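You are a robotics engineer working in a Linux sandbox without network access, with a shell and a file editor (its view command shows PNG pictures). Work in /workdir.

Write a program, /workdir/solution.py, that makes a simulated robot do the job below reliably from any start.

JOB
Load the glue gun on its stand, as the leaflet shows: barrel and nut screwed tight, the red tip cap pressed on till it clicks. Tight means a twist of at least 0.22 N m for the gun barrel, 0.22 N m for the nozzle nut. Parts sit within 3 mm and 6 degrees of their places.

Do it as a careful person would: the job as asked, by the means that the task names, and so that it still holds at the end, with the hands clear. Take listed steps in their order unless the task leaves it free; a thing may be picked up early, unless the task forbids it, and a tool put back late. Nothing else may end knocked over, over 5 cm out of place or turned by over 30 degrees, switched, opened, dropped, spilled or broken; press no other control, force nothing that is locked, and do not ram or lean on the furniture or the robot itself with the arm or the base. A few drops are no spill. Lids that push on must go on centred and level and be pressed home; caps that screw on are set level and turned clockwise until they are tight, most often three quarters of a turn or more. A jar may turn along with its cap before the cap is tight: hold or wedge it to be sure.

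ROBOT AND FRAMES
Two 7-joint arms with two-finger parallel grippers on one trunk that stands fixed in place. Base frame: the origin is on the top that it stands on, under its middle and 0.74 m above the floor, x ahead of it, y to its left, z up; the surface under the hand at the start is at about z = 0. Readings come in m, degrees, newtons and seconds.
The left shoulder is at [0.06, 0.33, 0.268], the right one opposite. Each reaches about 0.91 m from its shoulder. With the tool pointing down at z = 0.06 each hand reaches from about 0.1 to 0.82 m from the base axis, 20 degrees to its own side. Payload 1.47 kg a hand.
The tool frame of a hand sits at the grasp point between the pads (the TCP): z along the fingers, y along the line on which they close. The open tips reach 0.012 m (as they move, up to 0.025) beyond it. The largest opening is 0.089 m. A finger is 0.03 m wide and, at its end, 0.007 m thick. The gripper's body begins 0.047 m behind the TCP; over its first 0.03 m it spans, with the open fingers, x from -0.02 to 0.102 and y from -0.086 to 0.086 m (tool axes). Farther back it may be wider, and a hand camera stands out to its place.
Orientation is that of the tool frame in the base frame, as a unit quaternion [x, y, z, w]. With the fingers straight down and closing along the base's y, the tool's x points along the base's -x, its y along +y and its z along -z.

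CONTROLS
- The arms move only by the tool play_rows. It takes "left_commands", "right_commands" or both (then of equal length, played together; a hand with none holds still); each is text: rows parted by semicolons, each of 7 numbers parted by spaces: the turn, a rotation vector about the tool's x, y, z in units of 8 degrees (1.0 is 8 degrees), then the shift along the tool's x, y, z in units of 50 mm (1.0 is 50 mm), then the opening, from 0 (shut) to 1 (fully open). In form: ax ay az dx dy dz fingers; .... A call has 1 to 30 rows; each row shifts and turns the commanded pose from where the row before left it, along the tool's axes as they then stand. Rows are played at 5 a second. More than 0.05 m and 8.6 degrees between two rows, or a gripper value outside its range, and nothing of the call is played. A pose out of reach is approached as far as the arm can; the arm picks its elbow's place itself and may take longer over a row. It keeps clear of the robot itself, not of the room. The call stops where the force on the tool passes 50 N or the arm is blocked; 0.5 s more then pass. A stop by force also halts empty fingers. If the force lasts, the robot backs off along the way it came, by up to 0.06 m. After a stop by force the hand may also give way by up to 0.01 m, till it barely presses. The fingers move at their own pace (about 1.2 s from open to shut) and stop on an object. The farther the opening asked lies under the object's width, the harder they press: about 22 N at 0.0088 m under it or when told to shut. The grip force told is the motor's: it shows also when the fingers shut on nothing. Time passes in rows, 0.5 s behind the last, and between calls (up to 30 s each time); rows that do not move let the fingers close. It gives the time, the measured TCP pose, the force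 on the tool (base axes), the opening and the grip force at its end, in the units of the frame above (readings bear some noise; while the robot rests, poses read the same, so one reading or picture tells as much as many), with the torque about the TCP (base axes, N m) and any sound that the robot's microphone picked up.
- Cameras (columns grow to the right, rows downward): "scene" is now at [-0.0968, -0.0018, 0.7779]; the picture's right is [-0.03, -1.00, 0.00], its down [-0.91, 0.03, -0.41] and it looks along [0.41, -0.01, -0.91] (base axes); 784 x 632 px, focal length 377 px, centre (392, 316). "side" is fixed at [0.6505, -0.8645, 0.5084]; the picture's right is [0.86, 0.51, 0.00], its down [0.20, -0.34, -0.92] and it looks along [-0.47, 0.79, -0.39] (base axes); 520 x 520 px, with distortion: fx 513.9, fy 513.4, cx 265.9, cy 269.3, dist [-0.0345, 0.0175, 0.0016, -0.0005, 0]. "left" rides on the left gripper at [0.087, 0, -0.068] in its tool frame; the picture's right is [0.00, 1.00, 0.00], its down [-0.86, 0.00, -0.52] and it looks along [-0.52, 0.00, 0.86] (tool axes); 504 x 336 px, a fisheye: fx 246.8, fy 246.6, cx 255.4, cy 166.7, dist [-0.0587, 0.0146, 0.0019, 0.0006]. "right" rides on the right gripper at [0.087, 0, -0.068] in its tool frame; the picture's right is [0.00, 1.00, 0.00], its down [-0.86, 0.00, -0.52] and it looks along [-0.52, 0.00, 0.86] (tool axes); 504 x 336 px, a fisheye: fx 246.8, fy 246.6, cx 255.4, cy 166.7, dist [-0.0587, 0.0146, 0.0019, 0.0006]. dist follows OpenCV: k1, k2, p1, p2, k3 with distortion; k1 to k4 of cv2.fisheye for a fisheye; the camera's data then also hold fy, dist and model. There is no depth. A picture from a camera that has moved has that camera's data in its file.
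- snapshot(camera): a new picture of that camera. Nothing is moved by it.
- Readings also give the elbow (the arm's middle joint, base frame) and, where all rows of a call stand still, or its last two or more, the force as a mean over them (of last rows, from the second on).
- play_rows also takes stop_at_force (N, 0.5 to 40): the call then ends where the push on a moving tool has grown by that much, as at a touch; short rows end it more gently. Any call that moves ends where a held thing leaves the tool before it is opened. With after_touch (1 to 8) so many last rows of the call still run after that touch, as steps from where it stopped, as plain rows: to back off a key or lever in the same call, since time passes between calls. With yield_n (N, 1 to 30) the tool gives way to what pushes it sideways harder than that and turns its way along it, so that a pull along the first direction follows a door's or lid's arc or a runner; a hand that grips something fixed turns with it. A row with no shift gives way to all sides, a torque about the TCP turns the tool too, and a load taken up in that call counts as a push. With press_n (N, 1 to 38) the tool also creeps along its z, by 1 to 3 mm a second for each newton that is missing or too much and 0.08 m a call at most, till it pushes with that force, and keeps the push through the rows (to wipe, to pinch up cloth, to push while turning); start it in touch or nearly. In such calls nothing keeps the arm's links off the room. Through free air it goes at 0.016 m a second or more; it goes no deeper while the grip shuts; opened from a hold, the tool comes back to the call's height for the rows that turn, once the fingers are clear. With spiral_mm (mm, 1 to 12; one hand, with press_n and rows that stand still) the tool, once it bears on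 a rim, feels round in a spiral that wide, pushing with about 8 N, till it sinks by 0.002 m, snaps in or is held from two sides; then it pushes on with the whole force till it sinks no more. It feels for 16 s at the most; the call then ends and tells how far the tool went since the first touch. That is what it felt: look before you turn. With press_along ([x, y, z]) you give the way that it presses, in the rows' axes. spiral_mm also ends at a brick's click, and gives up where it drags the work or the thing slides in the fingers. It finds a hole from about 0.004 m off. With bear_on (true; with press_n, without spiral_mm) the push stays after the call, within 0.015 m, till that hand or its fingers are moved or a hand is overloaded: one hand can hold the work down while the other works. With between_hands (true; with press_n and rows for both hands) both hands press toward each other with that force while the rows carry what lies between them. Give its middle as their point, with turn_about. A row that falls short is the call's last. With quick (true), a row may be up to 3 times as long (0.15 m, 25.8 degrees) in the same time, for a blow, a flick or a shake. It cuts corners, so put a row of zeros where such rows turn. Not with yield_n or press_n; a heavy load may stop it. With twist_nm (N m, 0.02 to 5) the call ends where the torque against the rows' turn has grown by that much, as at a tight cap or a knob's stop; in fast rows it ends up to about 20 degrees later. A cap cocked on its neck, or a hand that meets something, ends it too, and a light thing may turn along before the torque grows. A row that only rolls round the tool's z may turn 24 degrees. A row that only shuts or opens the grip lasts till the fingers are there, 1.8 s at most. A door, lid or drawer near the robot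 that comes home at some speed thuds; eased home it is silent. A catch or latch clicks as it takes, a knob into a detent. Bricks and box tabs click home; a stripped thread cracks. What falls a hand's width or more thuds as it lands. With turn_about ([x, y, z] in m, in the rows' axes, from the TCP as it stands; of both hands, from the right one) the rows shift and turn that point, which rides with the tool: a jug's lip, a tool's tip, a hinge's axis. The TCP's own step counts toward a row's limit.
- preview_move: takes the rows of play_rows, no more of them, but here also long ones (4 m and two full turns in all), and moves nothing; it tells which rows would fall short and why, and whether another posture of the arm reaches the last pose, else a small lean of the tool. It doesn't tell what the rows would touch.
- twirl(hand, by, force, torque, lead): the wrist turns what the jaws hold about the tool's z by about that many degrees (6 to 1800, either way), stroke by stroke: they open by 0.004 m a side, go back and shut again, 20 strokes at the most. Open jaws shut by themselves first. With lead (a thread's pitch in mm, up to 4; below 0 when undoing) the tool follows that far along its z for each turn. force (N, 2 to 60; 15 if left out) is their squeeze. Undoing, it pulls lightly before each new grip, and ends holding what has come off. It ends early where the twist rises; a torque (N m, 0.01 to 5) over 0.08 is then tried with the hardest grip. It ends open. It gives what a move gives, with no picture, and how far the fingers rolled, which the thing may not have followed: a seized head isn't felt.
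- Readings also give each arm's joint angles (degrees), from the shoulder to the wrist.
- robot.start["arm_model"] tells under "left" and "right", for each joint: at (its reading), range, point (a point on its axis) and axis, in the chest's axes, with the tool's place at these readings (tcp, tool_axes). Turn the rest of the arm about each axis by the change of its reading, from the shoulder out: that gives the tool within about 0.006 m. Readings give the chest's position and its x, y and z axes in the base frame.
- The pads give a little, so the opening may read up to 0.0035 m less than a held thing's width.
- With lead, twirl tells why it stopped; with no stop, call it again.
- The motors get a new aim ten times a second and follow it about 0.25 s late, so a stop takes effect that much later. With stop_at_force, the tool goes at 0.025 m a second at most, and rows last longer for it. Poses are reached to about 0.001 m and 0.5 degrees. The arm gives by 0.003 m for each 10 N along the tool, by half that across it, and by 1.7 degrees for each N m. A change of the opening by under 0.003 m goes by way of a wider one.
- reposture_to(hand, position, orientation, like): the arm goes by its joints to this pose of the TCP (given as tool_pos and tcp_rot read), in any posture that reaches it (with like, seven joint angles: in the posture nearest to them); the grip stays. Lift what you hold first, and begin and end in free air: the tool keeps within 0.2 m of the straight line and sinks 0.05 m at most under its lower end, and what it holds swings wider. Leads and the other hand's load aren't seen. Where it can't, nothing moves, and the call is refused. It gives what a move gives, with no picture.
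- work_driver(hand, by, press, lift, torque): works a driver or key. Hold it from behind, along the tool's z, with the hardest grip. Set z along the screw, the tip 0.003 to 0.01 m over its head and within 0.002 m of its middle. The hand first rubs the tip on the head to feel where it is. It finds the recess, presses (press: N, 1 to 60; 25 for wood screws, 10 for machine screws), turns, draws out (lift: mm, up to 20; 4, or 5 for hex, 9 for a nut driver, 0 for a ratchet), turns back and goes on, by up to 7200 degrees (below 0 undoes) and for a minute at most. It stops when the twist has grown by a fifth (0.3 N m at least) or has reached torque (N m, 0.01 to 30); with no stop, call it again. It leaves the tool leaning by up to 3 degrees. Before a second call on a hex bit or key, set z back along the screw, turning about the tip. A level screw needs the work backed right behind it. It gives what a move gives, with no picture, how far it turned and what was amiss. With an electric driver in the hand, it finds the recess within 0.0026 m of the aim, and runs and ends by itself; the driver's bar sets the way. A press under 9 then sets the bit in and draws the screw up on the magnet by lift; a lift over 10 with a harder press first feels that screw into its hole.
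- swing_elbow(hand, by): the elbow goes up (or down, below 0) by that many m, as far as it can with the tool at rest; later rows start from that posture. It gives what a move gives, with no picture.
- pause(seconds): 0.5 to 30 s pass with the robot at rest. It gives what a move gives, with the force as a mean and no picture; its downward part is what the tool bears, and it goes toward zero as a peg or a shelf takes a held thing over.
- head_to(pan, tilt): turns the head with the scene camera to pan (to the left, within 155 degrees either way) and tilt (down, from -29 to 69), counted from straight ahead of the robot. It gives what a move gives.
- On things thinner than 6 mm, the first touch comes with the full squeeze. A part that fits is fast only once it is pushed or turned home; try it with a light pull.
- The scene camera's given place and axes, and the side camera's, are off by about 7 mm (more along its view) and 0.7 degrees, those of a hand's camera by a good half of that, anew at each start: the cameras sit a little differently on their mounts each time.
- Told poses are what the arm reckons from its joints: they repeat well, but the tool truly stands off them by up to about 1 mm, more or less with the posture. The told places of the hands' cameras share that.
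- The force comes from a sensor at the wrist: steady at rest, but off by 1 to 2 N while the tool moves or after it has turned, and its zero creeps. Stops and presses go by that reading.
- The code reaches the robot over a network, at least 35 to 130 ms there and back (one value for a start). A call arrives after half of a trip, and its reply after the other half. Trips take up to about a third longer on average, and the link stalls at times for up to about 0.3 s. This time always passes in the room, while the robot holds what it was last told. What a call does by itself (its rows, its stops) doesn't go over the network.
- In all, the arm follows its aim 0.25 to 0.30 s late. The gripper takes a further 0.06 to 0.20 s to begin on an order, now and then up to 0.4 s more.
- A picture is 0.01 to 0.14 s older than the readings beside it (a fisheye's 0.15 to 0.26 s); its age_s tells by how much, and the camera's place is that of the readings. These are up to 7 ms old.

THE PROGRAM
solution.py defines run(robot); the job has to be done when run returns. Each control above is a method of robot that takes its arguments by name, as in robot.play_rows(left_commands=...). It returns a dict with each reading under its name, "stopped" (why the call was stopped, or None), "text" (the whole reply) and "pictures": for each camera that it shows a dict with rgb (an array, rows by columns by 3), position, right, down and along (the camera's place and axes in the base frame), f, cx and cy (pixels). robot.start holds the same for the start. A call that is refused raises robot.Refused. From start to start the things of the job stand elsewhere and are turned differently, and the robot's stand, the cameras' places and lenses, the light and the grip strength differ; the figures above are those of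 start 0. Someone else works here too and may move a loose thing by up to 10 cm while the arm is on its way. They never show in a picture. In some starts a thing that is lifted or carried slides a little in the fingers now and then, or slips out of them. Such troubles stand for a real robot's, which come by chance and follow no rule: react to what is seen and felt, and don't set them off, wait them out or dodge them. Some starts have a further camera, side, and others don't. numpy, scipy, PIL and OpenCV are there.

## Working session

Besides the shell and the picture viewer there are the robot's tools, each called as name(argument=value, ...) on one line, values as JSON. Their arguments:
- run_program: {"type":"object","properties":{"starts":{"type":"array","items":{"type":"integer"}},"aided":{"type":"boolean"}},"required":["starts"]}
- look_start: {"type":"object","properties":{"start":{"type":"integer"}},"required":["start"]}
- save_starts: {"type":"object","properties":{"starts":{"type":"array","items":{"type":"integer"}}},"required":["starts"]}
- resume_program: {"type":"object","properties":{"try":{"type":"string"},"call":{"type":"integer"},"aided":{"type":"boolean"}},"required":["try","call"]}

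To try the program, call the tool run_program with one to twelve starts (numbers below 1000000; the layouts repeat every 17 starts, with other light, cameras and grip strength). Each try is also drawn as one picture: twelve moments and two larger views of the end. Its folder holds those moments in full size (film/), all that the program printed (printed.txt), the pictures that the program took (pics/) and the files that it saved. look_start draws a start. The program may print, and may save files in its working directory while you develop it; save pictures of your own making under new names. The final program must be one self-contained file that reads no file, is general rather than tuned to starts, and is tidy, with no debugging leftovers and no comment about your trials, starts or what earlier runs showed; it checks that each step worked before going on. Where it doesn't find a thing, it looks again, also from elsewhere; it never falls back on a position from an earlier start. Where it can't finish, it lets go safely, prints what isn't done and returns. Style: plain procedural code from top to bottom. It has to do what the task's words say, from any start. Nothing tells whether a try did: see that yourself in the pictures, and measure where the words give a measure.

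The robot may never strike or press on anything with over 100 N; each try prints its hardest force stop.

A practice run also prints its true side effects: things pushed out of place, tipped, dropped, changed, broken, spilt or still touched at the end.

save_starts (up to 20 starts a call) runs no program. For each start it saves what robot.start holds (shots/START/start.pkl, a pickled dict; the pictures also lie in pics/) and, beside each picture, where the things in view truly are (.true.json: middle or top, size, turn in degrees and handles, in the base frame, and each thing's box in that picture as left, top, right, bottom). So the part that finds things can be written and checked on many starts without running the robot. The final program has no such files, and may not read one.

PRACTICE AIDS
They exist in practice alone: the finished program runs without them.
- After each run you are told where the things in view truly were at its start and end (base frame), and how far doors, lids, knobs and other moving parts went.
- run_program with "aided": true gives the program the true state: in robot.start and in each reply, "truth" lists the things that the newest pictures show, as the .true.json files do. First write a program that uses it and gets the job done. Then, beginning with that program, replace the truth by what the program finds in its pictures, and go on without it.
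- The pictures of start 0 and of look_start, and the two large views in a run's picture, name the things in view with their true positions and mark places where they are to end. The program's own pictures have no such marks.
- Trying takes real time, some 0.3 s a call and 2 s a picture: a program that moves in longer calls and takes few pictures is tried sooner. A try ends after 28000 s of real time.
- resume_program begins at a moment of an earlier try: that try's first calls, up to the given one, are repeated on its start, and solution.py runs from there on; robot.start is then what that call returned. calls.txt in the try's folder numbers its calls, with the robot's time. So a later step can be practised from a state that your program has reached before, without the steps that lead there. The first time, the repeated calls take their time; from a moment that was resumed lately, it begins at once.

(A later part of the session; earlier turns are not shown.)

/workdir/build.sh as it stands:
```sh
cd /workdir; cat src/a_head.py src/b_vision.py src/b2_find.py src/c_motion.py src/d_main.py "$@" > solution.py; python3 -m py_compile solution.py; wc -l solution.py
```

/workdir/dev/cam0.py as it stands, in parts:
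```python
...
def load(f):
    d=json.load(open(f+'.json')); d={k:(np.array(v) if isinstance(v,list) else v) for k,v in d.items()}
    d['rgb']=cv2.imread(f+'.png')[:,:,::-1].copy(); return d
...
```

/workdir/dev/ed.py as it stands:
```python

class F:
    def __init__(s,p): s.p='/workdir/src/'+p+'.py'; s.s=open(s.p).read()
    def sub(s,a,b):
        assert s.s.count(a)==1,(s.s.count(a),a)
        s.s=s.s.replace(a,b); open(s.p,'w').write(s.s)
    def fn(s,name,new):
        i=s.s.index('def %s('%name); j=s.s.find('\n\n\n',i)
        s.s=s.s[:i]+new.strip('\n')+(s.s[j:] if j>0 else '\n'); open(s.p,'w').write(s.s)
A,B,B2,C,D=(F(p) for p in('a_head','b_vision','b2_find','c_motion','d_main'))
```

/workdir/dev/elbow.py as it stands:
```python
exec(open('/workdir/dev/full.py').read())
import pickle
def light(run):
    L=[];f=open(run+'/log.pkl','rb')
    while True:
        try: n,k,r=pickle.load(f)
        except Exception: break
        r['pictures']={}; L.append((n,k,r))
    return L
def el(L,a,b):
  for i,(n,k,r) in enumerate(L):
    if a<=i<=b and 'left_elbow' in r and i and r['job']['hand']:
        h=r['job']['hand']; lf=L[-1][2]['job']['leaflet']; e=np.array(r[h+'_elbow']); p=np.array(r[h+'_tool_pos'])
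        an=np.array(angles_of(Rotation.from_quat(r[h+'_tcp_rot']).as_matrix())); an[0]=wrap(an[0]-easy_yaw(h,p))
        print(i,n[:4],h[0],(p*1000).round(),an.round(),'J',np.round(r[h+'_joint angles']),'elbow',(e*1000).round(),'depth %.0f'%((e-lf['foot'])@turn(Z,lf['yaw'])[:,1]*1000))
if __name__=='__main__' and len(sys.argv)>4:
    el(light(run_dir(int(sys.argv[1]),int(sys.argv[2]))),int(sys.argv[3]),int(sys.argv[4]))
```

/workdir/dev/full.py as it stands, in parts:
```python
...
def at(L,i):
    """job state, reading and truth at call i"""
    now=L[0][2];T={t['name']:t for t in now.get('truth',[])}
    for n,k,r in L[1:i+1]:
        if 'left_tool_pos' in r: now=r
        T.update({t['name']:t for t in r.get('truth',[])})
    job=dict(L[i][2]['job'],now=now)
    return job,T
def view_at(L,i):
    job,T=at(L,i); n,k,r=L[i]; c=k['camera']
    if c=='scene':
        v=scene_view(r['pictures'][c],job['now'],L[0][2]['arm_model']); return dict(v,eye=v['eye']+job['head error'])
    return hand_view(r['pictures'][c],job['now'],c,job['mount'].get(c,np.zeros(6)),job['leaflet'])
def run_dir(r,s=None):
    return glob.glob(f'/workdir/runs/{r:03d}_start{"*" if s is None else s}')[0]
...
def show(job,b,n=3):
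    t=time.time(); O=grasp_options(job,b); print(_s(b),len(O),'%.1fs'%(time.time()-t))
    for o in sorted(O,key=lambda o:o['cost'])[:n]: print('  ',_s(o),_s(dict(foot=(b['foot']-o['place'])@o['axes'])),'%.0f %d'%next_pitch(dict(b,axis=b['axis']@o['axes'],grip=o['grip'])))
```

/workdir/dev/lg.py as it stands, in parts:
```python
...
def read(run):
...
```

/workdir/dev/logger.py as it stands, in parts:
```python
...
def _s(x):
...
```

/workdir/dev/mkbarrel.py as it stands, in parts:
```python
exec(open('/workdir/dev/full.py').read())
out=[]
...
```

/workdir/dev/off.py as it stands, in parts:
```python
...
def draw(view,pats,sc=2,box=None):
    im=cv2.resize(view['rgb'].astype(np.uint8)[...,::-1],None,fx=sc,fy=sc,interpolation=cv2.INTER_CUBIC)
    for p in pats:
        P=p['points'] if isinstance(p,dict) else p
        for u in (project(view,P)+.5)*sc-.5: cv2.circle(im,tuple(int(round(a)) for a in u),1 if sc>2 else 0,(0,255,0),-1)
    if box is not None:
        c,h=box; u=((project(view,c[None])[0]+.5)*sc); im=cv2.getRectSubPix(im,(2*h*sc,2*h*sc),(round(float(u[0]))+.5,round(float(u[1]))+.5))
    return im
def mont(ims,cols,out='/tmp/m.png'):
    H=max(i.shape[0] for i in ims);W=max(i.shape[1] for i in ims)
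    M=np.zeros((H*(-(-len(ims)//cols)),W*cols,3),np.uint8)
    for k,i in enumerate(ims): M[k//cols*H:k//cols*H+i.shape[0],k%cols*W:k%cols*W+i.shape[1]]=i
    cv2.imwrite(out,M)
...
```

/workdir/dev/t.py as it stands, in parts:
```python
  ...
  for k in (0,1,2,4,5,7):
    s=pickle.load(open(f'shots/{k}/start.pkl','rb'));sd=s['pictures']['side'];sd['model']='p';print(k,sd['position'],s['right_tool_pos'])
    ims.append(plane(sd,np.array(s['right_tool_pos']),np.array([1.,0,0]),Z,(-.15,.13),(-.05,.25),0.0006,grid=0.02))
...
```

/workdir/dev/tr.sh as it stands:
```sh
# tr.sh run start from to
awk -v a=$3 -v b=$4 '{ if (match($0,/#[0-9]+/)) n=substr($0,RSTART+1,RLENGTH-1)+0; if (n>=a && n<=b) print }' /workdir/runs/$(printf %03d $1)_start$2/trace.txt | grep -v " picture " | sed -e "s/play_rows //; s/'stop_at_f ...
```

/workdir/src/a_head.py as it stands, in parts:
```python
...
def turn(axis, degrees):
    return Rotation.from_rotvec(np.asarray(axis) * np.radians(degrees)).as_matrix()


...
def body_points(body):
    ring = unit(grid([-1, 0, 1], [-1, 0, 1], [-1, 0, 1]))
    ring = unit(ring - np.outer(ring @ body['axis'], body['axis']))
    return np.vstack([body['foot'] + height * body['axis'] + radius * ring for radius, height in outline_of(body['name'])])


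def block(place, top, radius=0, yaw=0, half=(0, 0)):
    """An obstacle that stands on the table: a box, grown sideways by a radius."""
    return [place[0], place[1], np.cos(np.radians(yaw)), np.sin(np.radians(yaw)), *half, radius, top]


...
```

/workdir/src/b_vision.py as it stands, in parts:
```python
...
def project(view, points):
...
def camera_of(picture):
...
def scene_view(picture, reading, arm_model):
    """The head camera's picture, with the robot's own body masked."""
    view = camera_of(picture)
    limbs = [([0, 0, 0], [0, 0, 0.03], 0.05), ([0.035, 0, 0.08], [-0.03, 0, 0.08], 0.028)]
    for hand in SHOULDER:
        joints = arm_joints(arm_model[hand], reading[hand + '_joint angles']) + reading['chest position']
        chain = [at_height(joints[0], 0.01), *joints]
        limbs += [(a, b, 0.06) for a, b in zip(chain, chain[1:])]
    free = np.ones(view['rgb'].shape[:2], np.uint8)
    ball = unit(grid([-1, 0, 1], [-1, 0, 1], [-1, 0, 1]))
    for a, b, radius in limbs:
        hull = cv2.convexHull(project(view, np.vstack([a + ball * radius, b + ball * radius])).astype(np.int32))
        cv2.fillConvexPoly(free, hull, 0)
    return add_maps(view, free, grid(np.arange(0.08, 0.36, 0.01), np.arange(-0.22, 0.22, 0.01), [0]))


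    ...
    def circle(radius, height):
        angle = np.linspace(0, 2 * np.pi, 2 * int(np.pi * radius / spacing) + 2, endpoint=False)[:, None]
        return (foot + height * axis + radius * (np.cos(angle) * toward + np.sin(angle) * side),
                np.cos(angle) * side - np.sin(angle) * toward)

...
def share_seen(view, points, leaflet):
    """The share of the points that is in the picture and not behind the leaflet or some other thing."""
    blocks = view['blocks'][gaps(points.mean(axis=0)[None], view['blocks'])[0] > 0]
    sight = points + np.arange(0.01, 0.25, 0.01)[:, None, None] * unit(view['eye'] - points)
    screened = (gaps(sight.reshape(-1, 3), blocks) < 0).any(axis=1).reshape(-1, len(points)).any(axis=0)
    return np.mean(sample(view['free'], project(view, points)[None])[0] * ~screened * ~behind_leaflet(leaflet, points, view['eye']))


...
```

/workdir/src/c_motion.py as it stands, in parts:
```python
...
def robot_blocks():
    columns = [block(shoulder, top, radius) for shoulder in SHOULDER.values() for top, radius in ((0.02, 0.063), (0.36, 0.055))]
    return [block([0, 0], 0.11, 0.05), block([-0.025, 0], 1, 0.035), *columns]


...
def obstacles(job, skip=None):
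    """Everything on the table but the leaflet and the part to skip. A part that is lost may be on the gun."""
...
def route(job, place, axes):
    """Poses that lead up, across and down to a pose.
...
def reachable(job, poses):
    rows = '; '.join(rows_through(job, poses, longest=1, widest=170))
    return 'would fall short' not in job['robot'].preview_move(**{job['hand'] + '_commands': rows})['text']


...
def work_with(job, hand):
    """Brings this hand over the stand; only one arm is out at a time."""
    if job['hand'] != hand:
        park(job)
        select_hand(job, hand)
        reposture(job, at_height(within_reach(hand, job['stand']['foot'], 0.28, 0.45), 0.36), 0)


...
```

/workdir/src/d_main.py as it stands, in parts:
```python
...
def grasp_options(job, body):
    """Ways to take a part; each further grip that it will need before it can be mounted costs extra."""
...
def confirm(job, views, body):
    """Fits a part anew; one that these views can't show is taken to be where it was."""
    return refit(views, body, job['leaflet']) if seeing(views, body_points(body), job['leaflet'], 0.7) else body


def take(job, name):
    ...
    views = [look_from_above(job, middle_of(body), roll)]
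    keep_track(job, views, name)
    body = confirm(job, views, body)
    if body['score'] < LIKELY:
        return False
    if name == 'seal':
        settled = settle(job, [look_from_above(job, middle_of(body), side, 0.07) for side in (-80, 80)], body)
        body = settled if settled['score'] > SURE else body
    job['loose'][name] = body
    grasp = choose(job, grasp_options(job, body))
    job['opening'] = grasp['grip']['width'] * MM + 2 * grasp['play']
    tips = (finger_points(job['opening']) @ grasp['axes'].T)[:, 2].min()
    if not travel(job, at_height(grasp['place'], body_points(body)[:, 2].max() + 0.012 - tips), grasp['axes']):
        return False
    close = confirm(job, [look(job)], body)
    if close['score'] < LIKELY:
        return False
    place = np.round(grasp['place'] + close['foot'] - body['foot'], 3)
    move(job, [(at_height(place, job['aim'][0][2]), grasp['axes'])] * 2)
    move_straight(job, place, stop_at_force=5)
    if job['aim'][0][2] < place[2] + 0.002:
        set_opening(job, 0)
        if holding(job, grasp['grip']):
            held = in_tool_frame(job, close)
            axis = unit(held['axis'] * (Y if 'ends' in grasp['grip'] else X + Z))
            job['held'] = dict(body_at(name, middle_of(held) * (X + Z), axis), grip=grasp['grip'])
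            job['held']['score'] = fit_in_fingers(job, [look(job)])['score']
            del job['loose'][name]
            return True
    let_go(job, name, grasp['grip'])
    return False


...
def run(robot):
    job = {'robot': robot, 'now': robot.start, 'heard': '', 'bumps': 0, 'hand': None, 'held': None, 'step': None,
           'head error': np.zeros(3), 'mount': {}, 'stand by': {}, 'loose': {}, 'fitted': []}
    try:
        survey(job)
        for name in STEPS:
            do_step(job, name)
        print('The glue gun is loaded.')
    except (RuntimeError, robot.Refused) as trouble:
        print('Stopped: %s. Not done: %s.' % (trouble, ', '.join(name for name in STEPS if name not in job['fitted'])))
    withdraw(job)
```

View /workdir/runs/022_start66/film.png

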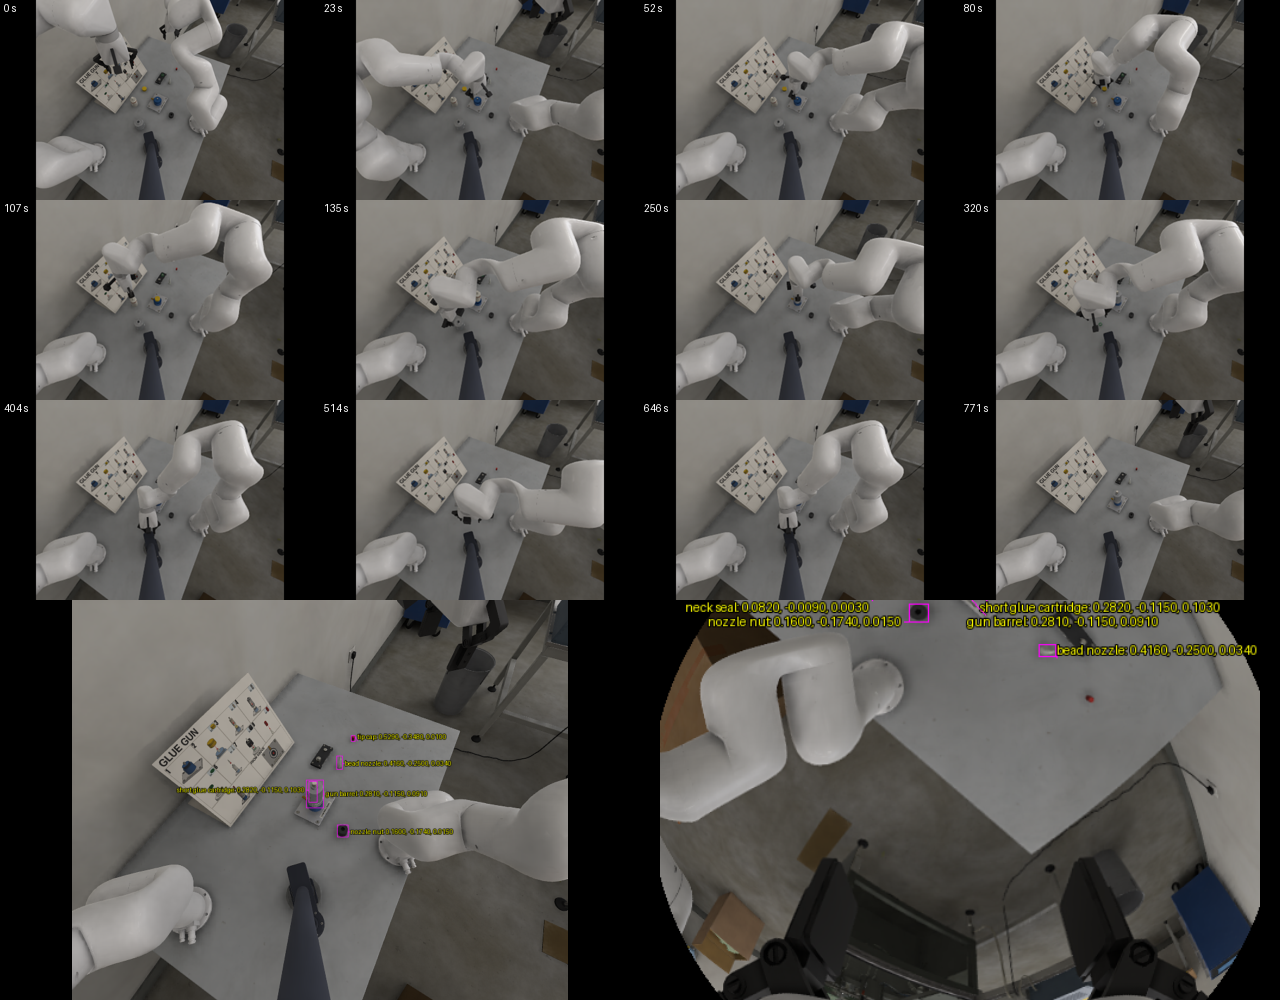

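```bash
cd /workdir && export OMP_NUM_THREADS=1 && sh dev/tr.sh 22 66 99 175 | grep -v "settle\|SHORT" | cut -c1-170; cat > /tmp/a.py <<'E'
exec(open('/workdir/dev/full.py').read())
L=read(run_dir(22,66))
for i in list(range(140,144))+list(range(170,175)):
    n,k,r=L[i]; print(i,n,r.get('right_tool_pos'),r.get('stopped'),r['text'][:100].replace('\n',' '),[(t['centre']) for t in r.get('truth',[]) if 'seal' in t['name']])
job,T=at(L,174); v=view_at(L,174); v['blocks']=obstacles(job,'seal'); b=job['loose']['seal']
print(share_seen(v,body_points(b),job['leaflet']),_s(confirm(job,[v],b)))
import inspect as I
print(draw.__code__.co_varnames[:4],mont.__code__.co_varnames[:4])
cv2.imwrite('/tmp/m.png',cv2.resize(np.hstack([v['rgb'][...,::-1],np.dstack([v['colours']['green']*255]*3)]).astype(np.uint8),None,fx=1.3,fy=1.3))
E
timeout 500 python3 /tmp/a.py
```

```text
#99 t=252 choose  -> <right [498.0 -221.0 38.0] roll -34 pitch 0 bank 0 cost 4.3 room 26 w21.5 p7>
#109 t=268 choose  -> <right [503.0 -223.0 44.0] roll -47 pitch -12 bank 0 cost 10.2 room 21 w21.5 p7>
    #113 t=280 {sf: 5} [501.4 -223.4 43.1] F [0.1, -0.2, 0.0] w 0.0357 0.1
#115 t=281 take  seal -> True | held {seal [-13.7 -0.0 22.7] axis:[25.3 0.0 -999.7] score:0.5894}
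#116 t=281 choose  -> <right [165.0 48.0 25.0] roll 0 pitch 0 bank 0 cost 3.2 room 51 >
    #119 t=296 {sf: 3} [165.5 48.1 25.8] F [-0.1, -0.5, 1.0] w 0.0217 24.6  14 (right hand): TOUCH
#121 t=298 put_down  -> [161.8 34.9 6.1]
#130 t=311 inspect  seal [161.8 34.9 6.1] -> True {seal [162.4 37.1 0.0] score:1.105}
#131 t=311 choose  -> <right [162.0 37.0 26.0] roll -4 pitch 0 bank 0 cost 3.8 room 52 w21.5 p7>
#141 t=333 choose  -> <right [160.0 36.0 26.0] roll -15 pitch 0 bank 0 cost 3.8 room 52 w21.5 p7>
#143 t=342 take  seal -> False | held
#161 t=372 inspect  seal [81.5 -8.5 3.0] False -> True {seal [81.7 -8.9 0.0] score:0.9798}
#161 t=372 inspect  seal [162.4 37.1 3.0] -> True {seal [81.7 -8.9 0.0] score:0.9798} cpu 12
#162 t=372 choose  -> <right [85.0 -10.0 30.0] roll 84 pitch -38 bank 0 cost 19.2 room 9 w21.5 p7>
#172 t=393 choose  -> <right [85.0 -10.0 30.0] roll 84 pitch -38 bank 0 cost 19.2 room 8 w21.5 p7>
#174 t=404 take  seal -> False | held
140 snapshot None None taken [[0.082, -0.009, 0.003]]
141 preview_move None None every row is in reach [[0.082, -0.009, 0.003]]
142 play_rows [0.1602, 0.0368, 0.0412] None time: 341.9 left_tool_pos: [0.2401, 0.3302, 0.55] left_tcp_rot: [-0.707, 0.707, -0.003, 0.0] left_wr [[0.082, -0.009, 0.003]]
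143 snapshot None None taken [[0.082, -0.009, 0.003]]
170 play_rows [0.1273, -0.0311, 0.0911] None time: 393.0 left_tool_pos: [0.2402, 0.33, 0.55] left_tcp_rot: [-0.707, 0.707, -0.002, -0.001] left_w [[0.082, -0.009, 0.003]]
171 snapshot None None taken [[0.082, -0.009, 0.003]]
172 preview_move None None every row is in reach [[0.082, -0.009, 0.003]]
173 play_rows [0.0858, -0.0109, 0.0465] None time: 403.6 left_tool_pos: [0.2402, 0.3302, 0.5499] left_tcp_rot: [-0.707, 0.707, -0.002, -0.001] le [[0.082, -0.009, 0.003]]
174 snapshot None None taken [[0.082, -0.009, 0.003]]
1.0 {seal [76.5 -14.0 0.0] score:0}
('view', 'pats', 'sc', 'box') ('ims', 'cols', 'out', 'H')
```

View /tmp/m.png

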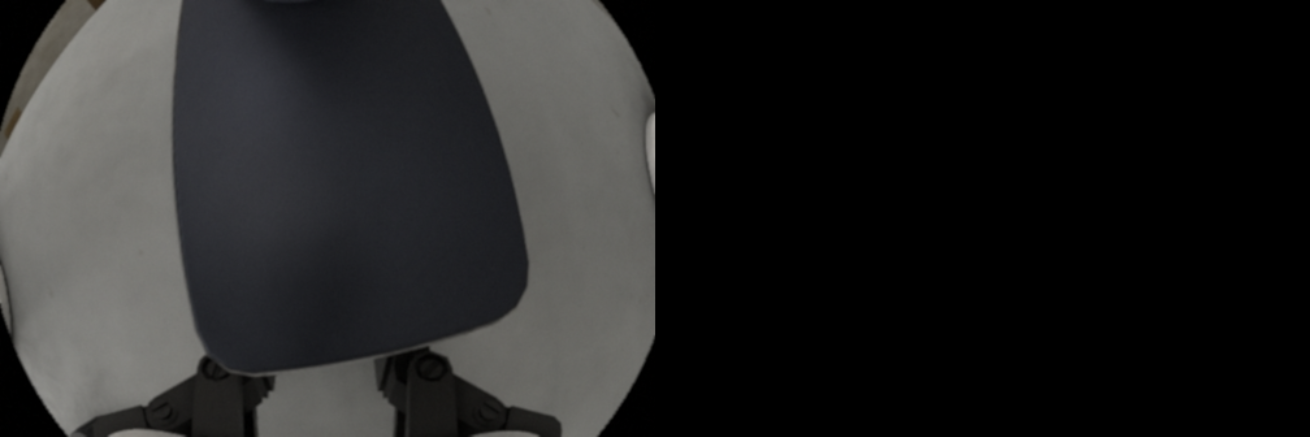

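```bash
cd /workdir && export OMP_NUM_THREADS=1 && cat > /tmp/a.py <<'E'
exec(open('/workdir/dev/full.py').read())
L=read(run_dir(22,66))
ims=[]
for i in range(152,175):
    n,k,r=L[i]
    if n=='snapshot':
        v=view_at(L,i); im=cv2.resize(np.clip(v['rgb'][...,::-1]*1.6,0,255).astype(np.uint8),None,fx=1,fy=1); print(i,_s(v['eye']))
        for x in (0.05,0.06,0.07):
          for z,c in ((0.1,(0,0,255)),(0.06,(0,255,0))):
            for p in project(v,np.array([[x,y,z] for y in (-.02,0,.02)])): cv2.circle(im,tuple(int(round(q)) for q in p),2,c,-1)
        ims.append(im)
while len(ims)%3: ims.append(ims[-1]*0)
cv2.imwrite('/tmp/m.png',np.vstack([np.hstack(ims[i:i+3]) for i in range(0,len(ims),3)]))
E
timeout 500 python3 /tmp/a.py
```

```text
152 [76.5 46.3 225.2]
155 [204.2 -66.4 225.3]
158 [146.3 52.2 223.5]
161 [75.2 37.9 224.8]
165 [85.2 43.3 265.1]
168 [211.6 -37.2 134.4]
171 [89.6 46.3 155.6]
174 [58.7 -4.4 150.4]
```

View /tmp/m.png

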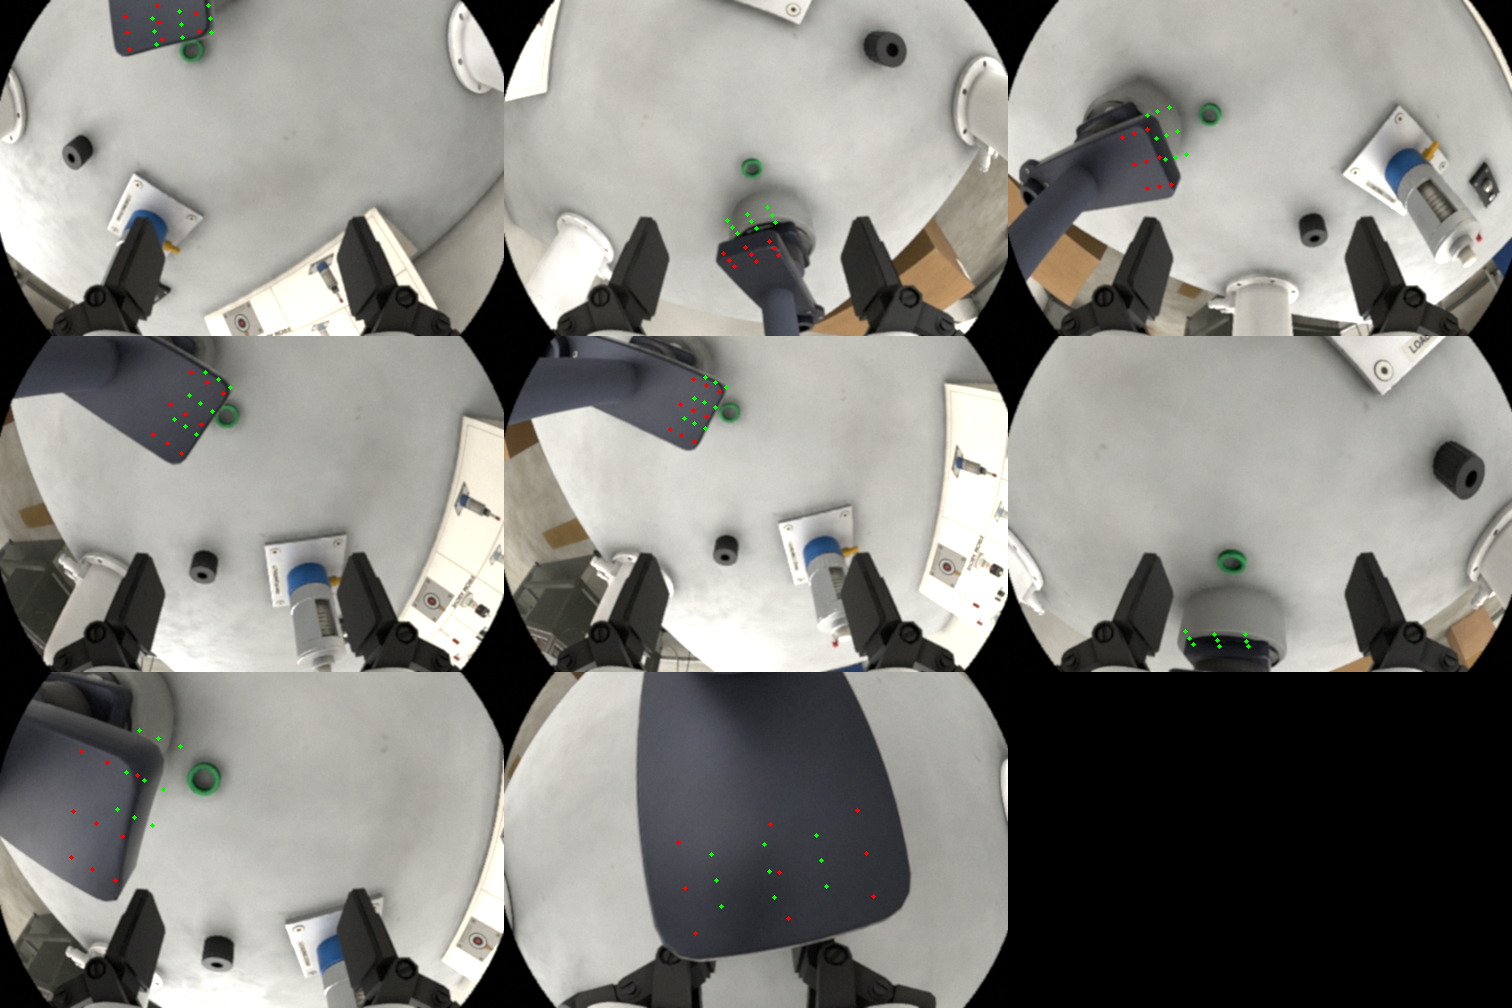

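```bash
cd /workdir && export OMP_NUM_THREADS=1 && cat > /tmp/a.py <<'E'
exec(open('/workdir/dev/full.py').read())
S=[]
for s in range(17):
    s=32 if s==15 else s
    d=pickle.load(open(f'shots/{s}/start.pkl','rb')); S.append((d['head pan, tilt'][0],s,d))
    print(s,d['head pan, tilt'],np.round(d['pictures']['scene']['position'],3))
S.sort(key=lambda x:x[0]); ims=[]
for pan,s,d in (S[0],S[8],S[-1]):
    v=camera_of(d['pictures']['scene']); im=np.clip(v['rgb'][...,::-1]*1.5,0,255).astype(np.uint8).copy()
    for p in project(v,np.array([[.075,y,.1] for y in (-.025,.025)])@turn(Z,pan).T): cv2.circle(im,tuple(int(round(q)) for q in p),2,(0,0,255),-1)
    ims.append(cv2.resize(im[330:630,290:490],None,fx=2,fy=2))
cv2.imwrite('/tmp/m.png',np.hstack(ims))
E
timeout 500 python3 /tmp/a.py
```

```text
0 [-1.6, 65.7] [-0.1  -0.    0.78]
1 [-19.8, 65.2] [-0.1  -0.02  0.78]
2 [-5.4, 62.7] [-0.09 -0.01  0.78]
3 [-5.1, 62.0] [-0.09 -0.01  0.78]
4 [-20.8, 62.5] [-0.1  -0.02  0.78]
5 [-12.4, 62.7] [-0.09 -0.01  0.78]
6 [-5.2, 59.2] [-0.09 -0.01  0.79]
7 [-1.1, 63.2] [-0.09 -0.    0.78]
8 [18.0, 57.5] [-0.09  0.02  0.79]
9 [-15.8, 61.1] [-0.09 -0.02  0.78]
10 [-7.2, 60.9] [-0.09 -0.01  0.78]
11 [-7.0, 62.3] [-0.09 -0.01  0.78]
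12 [29.3, 54.9] [-0.09  0.04  0.79]
13 [-17.3, 58.1] [-0.09 -0.02  0.79]
14 [0.9, 64.0] [-0.09  0.    0.78]
32 [-11.5, 61.7] [-0.09 -0.01  0.78]
16 [-26.1, 63.3] [-0.1  -0.03  0.78]
```

View /tmp/m.png

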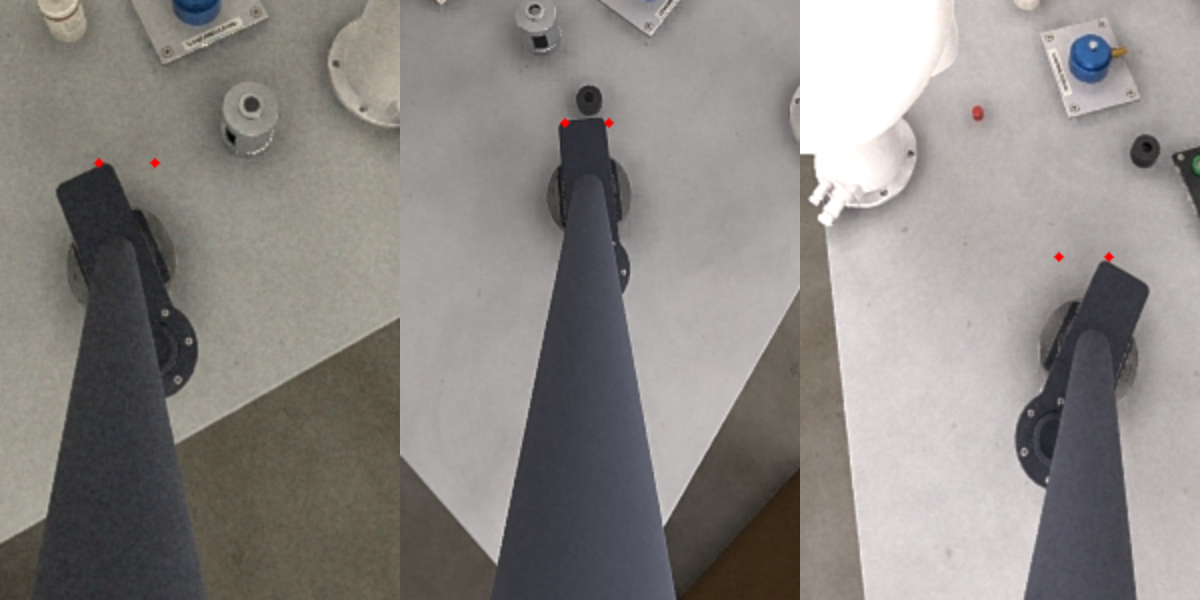

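```bash
cd /workdir && export OMP_NUM_THREADS=1 && cat > /tmp/e.py <<'E'
exec(open('/workdir/dev/ed.py').read())
C.sub("""    return [block([0, 0], 0.11, 0.05), block([-0.025, 0], 1, 0.035), *columns]""",
"""    pole = [block([0, 0], 0.08, 0.05), block([0, 0], 0.102, 0.005, 0, (0.071, 0.02)), block([-0.09, 0], 1, 0.035, 0, (0.065, 0))]
    return columns + pole""")
C.fn('choose','''
def avoid(options, failed):
    """Raises the cost of the options that are like one that has failed."""
    for other in options:
        if other['hand'] == failed['hand']:
            apart = np.linalg.norm(other['axes'] - failed['axes']) + 10 * np.linalg.norm(other['place'] - failed['place'])
            other['cost'] += 20 * np.exp(-3 * apart) + 3 * (other['axes'][:, 2] @ failed['axes'][:, 2] > 0.99)


def choose(job, options, failed=()):
    """Gives the cheapest option that the arm can follow, and brings out the hand for it."""
    options = [candidate for candidate in options if candidate['room'] > -0.003]
    for earlier in failed:
        avoid(options, earlier)
    for _ in range(40 if options else 0):
        best = min(options, key=lambda candidate: candidate['cost'] + 6 * (candidate['hand'] != job['hand']))
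        opening = job['opening']
        work_with(job, best['hand'])
        job['opening'] = opening
        if reachable(job, route(job, best['place'], best['axes'])):
            return best
        avoid(options, best)
    raise RuntimeError('neither hand gets there')
''')
D.sub("""    job['loose'][name] = body
    grasp = choose(job, grasp_options(job, body))
""","""    job['loose'][name] = body
    grasp = choose(job, grasp_options(job, body), job['tried'])
    job['tried'].append(grasp)
""")
D.sub("""            del job['loose'][name]
""","""            del job['loose'][name], job['tried'][:]
""")
D.sub("""'loose': {}, 'fitted': []}""","""'loose': {}, 'fitted': [], 'tried': []}""")
B.sub("([0.035, 0, 0.08], [-0.03, 0, 0.08], 0.028)","([0.048, 0, 0.09], [-0.03, 0, 0.09], 0.028)")
E
python3 /tmp/e.py; cat > /tmp/a.py <<'E'
exec(open('/workdir/dev/elbow.py').read())
for r,s in ((21,10),(21,11)):
    L=light(run_dir(r,s)); job,T=at(L,45); show(job,job['loose']['nut'],3)
L=light(run_dir(22,66)); job,T=at(L,172); b=job['loose']['seal']; show(job,b,3)
for x in (0.09,0.1,0.11): show(job,dict(b,foot=np.array([x,0,0])),1)
E
timeout 500 python3 /tmp/a.py
```

```text
{nut [598.9 -291.2 0.0] score:0.9848} 3024 3.2s
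   <right [599.0 -291.0 30.0] roll -14 pitch 0 bank 0 cost 0.5 room 58 w34 p7> {[-0.1 0.2 30.0]} 0 0
   <right [599.0 -291.0 30.0] roll -24 pitch 0 bank 0 cost 0.5 room 58 w34 p7> {[-0.0 0.2 30.0]} 0 0
   <right [599.0 -291.0 30.0] roll -34 pitch 0 bank 0 cost 0.5 room 58 w34 p7> {[0.0 0.2 30.0]} 0 0
{nut [118.6 -10.4 0.0] score:1.024} 3024 2.9s
   <left [123.0 -12.0 30.0] roll 60 pitch 12 bank 0 cost 11.1 room 10 w34 p7> {[1.7 0.0 30.3]} 12 0
   <left [124.0 -11.0 30.0] roll 69 pitch 12 bank 0 cost 11.2 room 10 w34 p7> {[1.0 0.4 30.5]} 12 0
   <left [123.0 -14.0 30.0] roll 40 pitch 12 bank 0 cost 11.5 room 9 w34 p7> {[0.7 0.1 30.5]} 12 0
{seal [81.5 -9.1 0.0] score:1.031} 3024 2.8s
   <left [87.0 -14.0 26.0] roll 46 pitch 0 bank 0 cost 110.3 room -15 w21.5 p7> {[-7.4 -0.2 26.0]} 0 0
   <right [87.0 -14.0 26.0] roll 55 pitch 0 bank 0 cost 110.4 room -15 w21.5 p7> {[7.4 0.2 26.0]} 0 0
   <right [88.0 -8.0 26.0] roll -75 pitch 0 bank 0 cost 110.8 room -15 w21.5 p7> {[-6.6 -0.1 26.0]} 0 0
{seal [90.0 0.0 0.0] score:1.031} 3024 2.9s
   <right [97.0 2.0 26.0] roll -64 pitch 0 bank 0 cost 87.9 room -11 w21.5 p7> {[-7.3 -0.5 26.0]} 0 0
{seal [100.0 0.0 0.0] score:1.031} 3024 2.8s
   <left [104.0 0.0 30.0] roll 82 pitch 38 bank 0 cost 43.9 room 0 w21.5 p7> {[15.3 -0.0 26.1]} 0 0
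{seal [110.0 0.0 0.0] score:1.031} 3024 2.7s
   <left [114.0 0.0 30.0] roll -99 pitch -38 bank 0 cost 18.9 room 10 w21.5 p7> {[-15.3 0.0 26.1]} 0 0
```

```bash
cd /workdir && sh build.sh dev/logger.py && df -h /workdir | tail -1
```

```text
1424 solution.py
/dev/vda        252G  4.0G   78G   5% /
```

run_program(starts=[102,104,105,106,107,108,110,111,112,113,116,117], aided=true)

```text
start 102: the program ran to its end; ended at 706 s after 298 calls; force stops 0; side effects: none; picture: runs/023_start102/film.png
truly, at the start (base frame, m): pusher disc middle [0.275, -0.24, 0.009], turned 161.0 degrees; short glue cartridge middle [0.201, 0.069, 0.051], turned 149.0 degrees; neck seal middle [0.472, -0.192, 0.021], turned -57.0 degrees; bead nozzle middle [0.431, -0.132, 0.034], turned 26.0 degrees; gun barrel middle [0.127, -0.159, 0.05], turned 91.0 degrees; nozzle nut middle [0.369, -0.034, 0.015], turned 4.0 degrees; tip cap middle [0.353, -0.279, 0.01], turned -79.0 degrees; leaflet middle [0.543, 0.029, 0.133], turned -51.0 degrees
truly, at the end (base frame, m): pusher disc middle [0.282, -0.114, 0.061], turned 155.0 degrees; short glue cartridge middle [0.282, -0.114, 0.103], turned 123.0 degrees; neck seal middle [0.282, -0.114, 0.144], turned -125.0 degrees; bead nozzle middle [0.282, -0.114, 0.181], turned -155.0 degrees; gun barrel middle [0.281, -0.115, 0.091], turned -166.0 degrees; nozzle nut middle [0.281, -0.115, 0.147], turned -91.0 degrees; tip cap middle [0.282, -0.114, 0.213], turned -15.0 degrees
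The glue gun is loaded.

start 104: the program ran to its end; ended at 761 s after 303 calls; force stops 0; side effects: none; picture: runs/023_start104/film.png
truly, at the start (base frame, m): pusher disc middle [0.391, -0.08, 0.009], turned -102.0 degrees; short glue cartridge middle [0.144, -0.212, 0.051], turned 131.0 degrees; neck seal middle [0.482, -0.208, 0.015], turned -46.0 degrees; bead nozzle middle [0.349, -0.031, 0.034], turned 64.0 degrees; gun barrel middle [0.19, 0.036, 0.05], turned 3.0 degrees; nozzle nut middle [0.535, -0.325, 0.015], turned 168.0 degrees; tip cap middle [0.369, -0.185, 0.01], turned 144.0 degrees; leaflet middle [0.503, 0.086, 0.133], turned -43.0 degrees
truly, at the end (base frame, m): pusher disc middle [0.282, -0.115, 0.061], turned -47.0 degrees; short glue cartridge middle [0.281, -0.115, 0.103], turned 83.0 degrees; neck seal middle [0.281, -0.114, 0.144], turned 134.0 degrees; bead nozzle middle [0.281, -0.114, 0.181], turned 74.0 degrees; gun barrel middle [0.281, -0.115, 0.091], turned -4.0 degrees; nozzle nut middle [0.281, -0.115, 0.147], turned 47.0 degrees; tip cap middle [0.281, -0.114, 0.213], turned -129.0 degrees
The glue gun is loaded.

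start 105: the program ran to its end; ended at 525 s after 189 calls; force stops 0; side effects: none; picture: runs/023_start105/film.png
truly, at the start (base frame, m): pusher disc middle [0.347, 0.028, 0.009], turned -73.0 degrees; short glue cartridge middle [0.248, 0.112, 0.051], turned 39.0 degrees; neck seal middle [0.46, -0.18, 0.027], turned -45.0 degrees; bead nozzle middle [0.504, -0.343, 0.034], turned 9.0 degrees; gun barrel middle [0.151, -0.018, 0.05], turned 175.0 degrees; nozzle nut middle [0.386, -0.264, 0.015], turned -151.0 degrees; tip cap middle [0.567, -0.136, 0.01], turned 45.0 degrees; leaflet middle [0.5, 0.104, 0.133], turned -45.0 degrees
truly, at the end (base frame, m): pusher disc middle [0.281, -0.115, 0.061], turned -127.0 degrees; short glue cartridge middle [0.281, -0.115, 0.103], turned -17.0 degrees; neck seal middle [0.281, -0.114, 0.144], turned -26.0 degrees; bead nozzle middle [0.281, -0.115, 0.181], turned -29.0 degrees; gun barrel middle [0.281, -0.115, 0.091], turned -150.0 degrees; nozzle nut middle [0.281, -0.115, 0.147], turned 0.0 degrees; tip cap middle [0.281, -0.115, 0.213], turned -171.0 degrees
The glue gun is loaded.

start 106: the program ran to its end; ended at 787 s after 264 calls; force stops 0; side effects: none; picture: runs/023_start106/film.png
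truly, at the start (base frame, m): pusher disc middle [0.169, -0.059, 0.009], turned -147.0 degrees; short glue cartridge middle [0.3, 0.029, 0.051], turned -105.0 degrees; neck seal middle [0.46, -0.18, 0.027], turned -45.0 degrees; bead nozzle middle [0.53, -0.168, 0.034], turned -32.0 degrees; gun barrel middle [0.155, 0.067, 0.05], turned -141.0 degrees; nozzle nut middle [0.403, -0.385, 0.015], turned -114.0 degrees; tip cap middle [0.405, -0.202, 0.01], turned -147.0 degrees; leaflet middle [0.52, 0.04, 0.133], turned -46.0 degrees
truly, at the end (base frame, m): pusher disc middle [0.281, -0.115, 0.061], turned -103.0 degrees; short glue cartridge middle [0.282, -0.115, 0.103], turned -114.0 degrees; neck seal middle [0.281, -0.115, 0.144], turned 139.0 degrees; bead nozzle middle [0.281, -0.115, 0.181], turned 118.0 degrees; gun barrel middle [0.281, -0.115, 0.091], turned 4.0 degrees; nozzle nut middle [0.281, -0.115, 0.147], turned 75.0 degrees; tip cap middle [0.281, -0.115, 0.213], turned -144.0 degrees
The glue gun is loaded.

start 107: the program ran to its end; ended at 1165 s after 392 calls; force stops 0; side effects: none; picture: runs/023_start107/film.png
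truly, at the start (base frame, m): pusher disc middle [0.115, -0.077, 0.009], turned -72.0 degrees; short glue cartridge middle [0.215, -0.038, 0.051], turned -23.0 degrees; neck seal middle [0.398, -0.252, 0.027], turned -90.0 degrees; bead nozzle middle [0.471, -0.244, 0.034], turned 50.0 degrees; gun barrel middle [0.384, 0.207, 0.05], turned -63.0 degrees; nozzle nut middle [0.452, -0.009, 0.015], turned 13.0 degrees; tip cap middle [0.264, -0.401, 0.01], turned 144.0 degrees; leaflet middle [0.613, -0.089, 0.133], turned -93.0 degrees
truly, at the end (base frame, m): pusher disc middle [0.318, -0.08, 0.061], turned -108.0 degrees; short glue cartridge middle [0.317, -0.08, 0.103], turned 1.0 degrees; neck seal middle [0.318, -0.08, 0.144], turned 39.0 degrees; bead nozzle middle [0.318, -0.08, 0.181], turned 167.0 degrees; gun barrel middle [0.318, -0.08, 0.091], turned -79.0 degrees; nozzle nut middle [0.318, -0.08, 0.147], turned 147.0 degrees; tip cap middle [0.318, -0.08, 0.213], turned -154.0 degrees
The glue gun is loaded.

start 108: the program ran to its end; ended at 569 s after 215 calls; force stops 0; side effects: none; picture: runs/023_start108/film.png
truly, at the start (base frame, m): pusher disc middle [0.261, -0.171, 0.009], turned 66.0 degrees; short glue cartridge middle [0.46, -0.026, 0.051], turned 65.0 degrees; neck seal middle [0.398, -0.252, 0.027], turned -90.0 degrees; bead nozzle middle [0.35, -0.191, 0.034], turned -61.0 degrees; gun barrel middle [0.368, 0.228, 0.05], turned -16.0 degrees; nozzle nut middle [0.211, -0.252, 0.015], turned -146.0 degrees; tip cap middle [0.451, -0.127, 0.01], turned 160.0 degrees; leaflet middle [0.621, -0.055, 0.133], turned -89.0 degrees
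truly, at the end (base frame, m): pusher disc middle [0.318, -0.08, 0.061], turned 60.0 degrees; short glue cartridge middle [0.319, -0.08, 0.103], turned 49.0 degrees; neck seal middle [0.319, -0.08, 0.144], turned 105.0 degrees; bead nozzle middle [0.319, -0.08, 0.181], turned -9.0 degrees; gun barrel middle [0.318, -0.08, 0.091], turned -31.0 degrees; nozzle nut middle [0.318, -0.08, 0.147], turned 75.0 degrees; tip cap middle [0.319, -0.08, 0.213], turned 124.0 degrees
The glue gun is loaded.

start 110: the program ran to its end; ended at 535 s after 187 calls; force stops 0; side effects: none; picture: runs/023_start110/film.png
truly, at the start (base frame, m): pusher disc middle [0.378, 0.266, 0.009], turned 149.0 degrees; short glue cartridge middle [0.521, 0.369, 0.051], turned 13.0 degrees; neck seal middle [0.212, -0.056, 0.015], turned -128.0 degrees; bead nozzle middle [0.301, 0.256, 0.034], turned 31.0 degrees; gun barrel middle [0.509, 0.193, 0.05], turned -22.0 degrees; nozzle nut middle [0.374, 0.054, 0.015], turned -5.0 degrees; tip cap middle [0.392, 0.216, 0.01], turned -121.0 degrees; leaflet middle [0.603, 0.022, 0.133], turned -132.0 degrees
truly, at the end (base frame, m): pusher disc middle [0.31, 0.143, 0.061], turned 52.0 degrees; short glue cartridge middle [0.31, 0.143, 0.103], turned -52.0 degrees; neck seal middle [0.309, 0.143, 0.144], turned 24.0 degrees; bead nozzle middle [0.31, 0.143, 0.181], turned 54.0 degrees; gun barrel middle [0.31, 0.143, 0.091], turned -69.0 degrees; nozzle nut middle [0.31, 0.143, 0.147], turned 138.0 degrees; tip cap middle [0.31, 0.143, 0.213], turned 162.0 degrees
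The glue gun is loaded.

start 111: the program ran to its end; ended at 713 s after 262 calls; force stops 0; side effects: none; picture: runs/023_start111/film.png
truly, at the start (base frame, m): pusher disc middle [0.419, -0.078, 0.009], turned -8.0 degrees; short glue cartridge middle [0.198, 0.029, 0.051], turned 78.0 degrees; neck seal middle [0.499, -0.219, 0.015], turned -66.0 degrees; bead nozzle middle [0.491, -0.283, 0.034], turned -80.0 degrees; gun barrel middle [0.327, -0.009, 0.05], turned 6.0 degrees; nozzle nut middle [0.41, -0.234, 0.015], turned -96.0 degrees; tip cap middle [0.217, -0.045, 0.01], turned 180.0 degrees; leaflet middle [0.502, 0.102, 0.133], turned -47.0 degrees
truly, at the end (base frame, m): pusher disc middle [0.282, -0.115, 0.061], turned 82.0 degrees; short glue cartridge middle [0.282, -0.115, 0.103], turned 25.0 degrees; neck seal middle [0.282, -0.115, 0.144], turned 137.0 degrees; bead nozzle middle [0.282, -0.115, 0.181], turned 162.0 degrees; gun barrel middle [0.281, -0.115, 0.091], turned 67.0 degrees; nozzle nut middle [0.281, -0.115, 0.147], turned 50.0 degrees; tip cap middle [0.282, -0.115, 0.213], turned 85.0 degrees
The glue gun is loaded.

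start 112: the program ran to its end; ended at 675 s after 259 calls; force stops 0; side effects: none; picture: runs/023_start112/film.png
truly, at the start (base frame, m): pusher disc middle [0.134, -0.03, 0.009], turned -20.0 degrees; short glue cartridge middle [0.219, 0.049, 0.051], turned -73.0 degrees; neck seal middle [0.46, -0.18, 0.027], turned -45.0 degrees; bead nozzle middle [0.24, -0.248, 0.034], turned -43.0 degrees; gun barrel middle [0.358, 0.01, 0.05], turned 91.0 degrees; nozzle nut middle [0.599, -0.29, 0.015], turned -115.0 degrees; tip cap middle [0.389, -0.139, 0.01], turned -16.0 degrees; leaflet middle [0.51, 0.092, 0.133], turned -42.0 degrees
truly, at the end (base frame, m): pusher disc middle [0.281, -0.114, 0.061], turned -86.0 degrees; short glue cartridge middle [0.281, -0.114, 0.103], turned -134.0 degrees; neck seal middle [0.282, -0.114, 0.144], turned 81.0 degrees; bead nozzle middle [0.282, -0.114, 0.181], turned -40.0 degrees; gun barrel middle [0.281, -0.115, 0.091], turned 36.0 degrees; nozzle nut middle [0.281, -0.115, 0.147], turned 80.0 degrees; tip cap middle [0.282, -0.114, 0.213], turned 58.0 degrees
The glue gun is loaded.

start 113: the program ran to its end; ended at 578 s after 219 calls; force stops 0; side effects: none; picture: runs/023_start113/film.png
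truly, at the start (base frame, m): pusher disc middle [0.408, -0.109, 0.009], turned -109.0 degrees; short glue cartridge middle [0.345, 0.044, 0.051], turned 19.0 degrees; neck seal middle [0.482, -0.211, 0.015], turned -48.0 degrees; bead nozzle middle [0.523, -0.117, 0.034], turned -135.0 degrees; gun barrel middle [0.218, 0.045, 0.05], turned -89.0 degrees; nozzle nut middle [0.119, -0.011, 0.015], turned -174.0 degrees; tip cap middle [0.353, -0.27, 0.01], turned -149.0 degrees; leaflet middle [0.5, 0.104, 0.133], turned -45.0 degrees
truly, at the end (base frame, m): pusher disc middle [0.282, -0.115, 0.061], turned -99.0 degrees; short glue cartridge middle [0.282, -0.115, 0.103], turned 76.0 degrees; neck seal middle [0.282, -0.115, 0.144], turned 2.0 degrees; bead nozzle middle [0.282, -0.115, 0.181], turned 177.0 degrees; gun barrel middle [0.281, -0.115, 0.091], turned -114.0 degrees; nozzle nut middle [0.281, -0.115, 0.147], turned -31.0 degrees; tip cap middle [0.282, -0.115, 0.213], turned -85.0 degrees
The glue gun is loaded.

start 116: the program ran to its end; ended at 856 s after 315 calls; force stops 0; side effects: none; picture: runs/023_start116/film.png
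truly, at the start (base frame, m): pusher disc middle [0.156, 0.197, 0.009], turned -159.0 degrees; short glue cartridge middle [0.189, -0.229, 0.051], turned 45.0 degrees; neck seal middle [0.471, -0.196, 0.015], turned -52.0 degrees; bead nozzle middle [0.156, -0.066, 0.008], turned 56.0 degrees; gun barrel middle [0.21, 0.029, 0.05], turned -44.0 degrees; nozzle nut middle [0.402, -0.075, 0.015], turned -90.0 degrees; tip cap middle [0.47, -0.286, 0.01], turned -109.0 degrees; leaflet middle [0.506, 0.086, 0.133], turned -46.0 degrees
truly, at the end (base frame, m): pusher disc middle [0.281, -0.115, 0.061], turned 179.0 degrees; short glue cartridge middle [0.281, -0.115, 0.103], turned 90.0 degrees; neck seal middle [0.281, -0.115, 0.144], turned -152.0 degrees; bead nozzle middle [0.281, -0.115, 0.181], turned -129.0 degrees; gun barrel middle [0.281, -0.115, 0.091], turned -90.0 degrees; nozzle nut middle [0.281, -0.115, 0.147], turned 76.0 degrees; tip cap middle [0.281, -0.115, 0.213], turned -116.0 degrees
The glue gun is loaded.

start 117: the program ran to its end; ended at 681 s after 266 calls; force stops 0; side effects: none; picture: runs/023_start117/film.png
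truly, at the start (base frame, m): pusher disc middle [0.417, -0.05, 0.009], turned 93.0 degrees; short glue cartridge middle [0.315, 0.042, 0.051], turned 53.0 degrees; neck seal middle [0.495, -0.217, 0.019], turned -24.0 degrees; bead nozzle middle [0.416, -0.25, 0.034], turned 9.0 degrees; gun barrel middle [0.148, 0.038, 0.05], turned 30.0 degrees; nozzle nut middle [0.16, -0.174, 0.015], turned -75.0 degrees; tip cap middle [0.529, -0.348, 0.01], turned -134.0 degrees; leaflet middle [0.5, 0.104, 0.133], turned -45.0 degrees
truly, at the end (base frame, m): pusher disc middle [0.281, -0.115, 0.061], turned 148.0 degrees; short glue cartridge middle [0.281, -0.115, 0.103], turned 3.0 degrees; neck seal middle [0.281, -0.115, 0.144], turned -106.0 degrees; bead nozzle middle [0.281, -0.115, 0.181], turned 100.0 degrees; gun barrel middle [0.281, -0.115, 0.091], turned 18.0 degrees; nozzle nut middle [0.281, -0.115, 0.147], turned 42.0 degrees; tip cap middle [0.281, -0.115, 0.213], turned -50.0 degrees
The glue gun is loaded.
```

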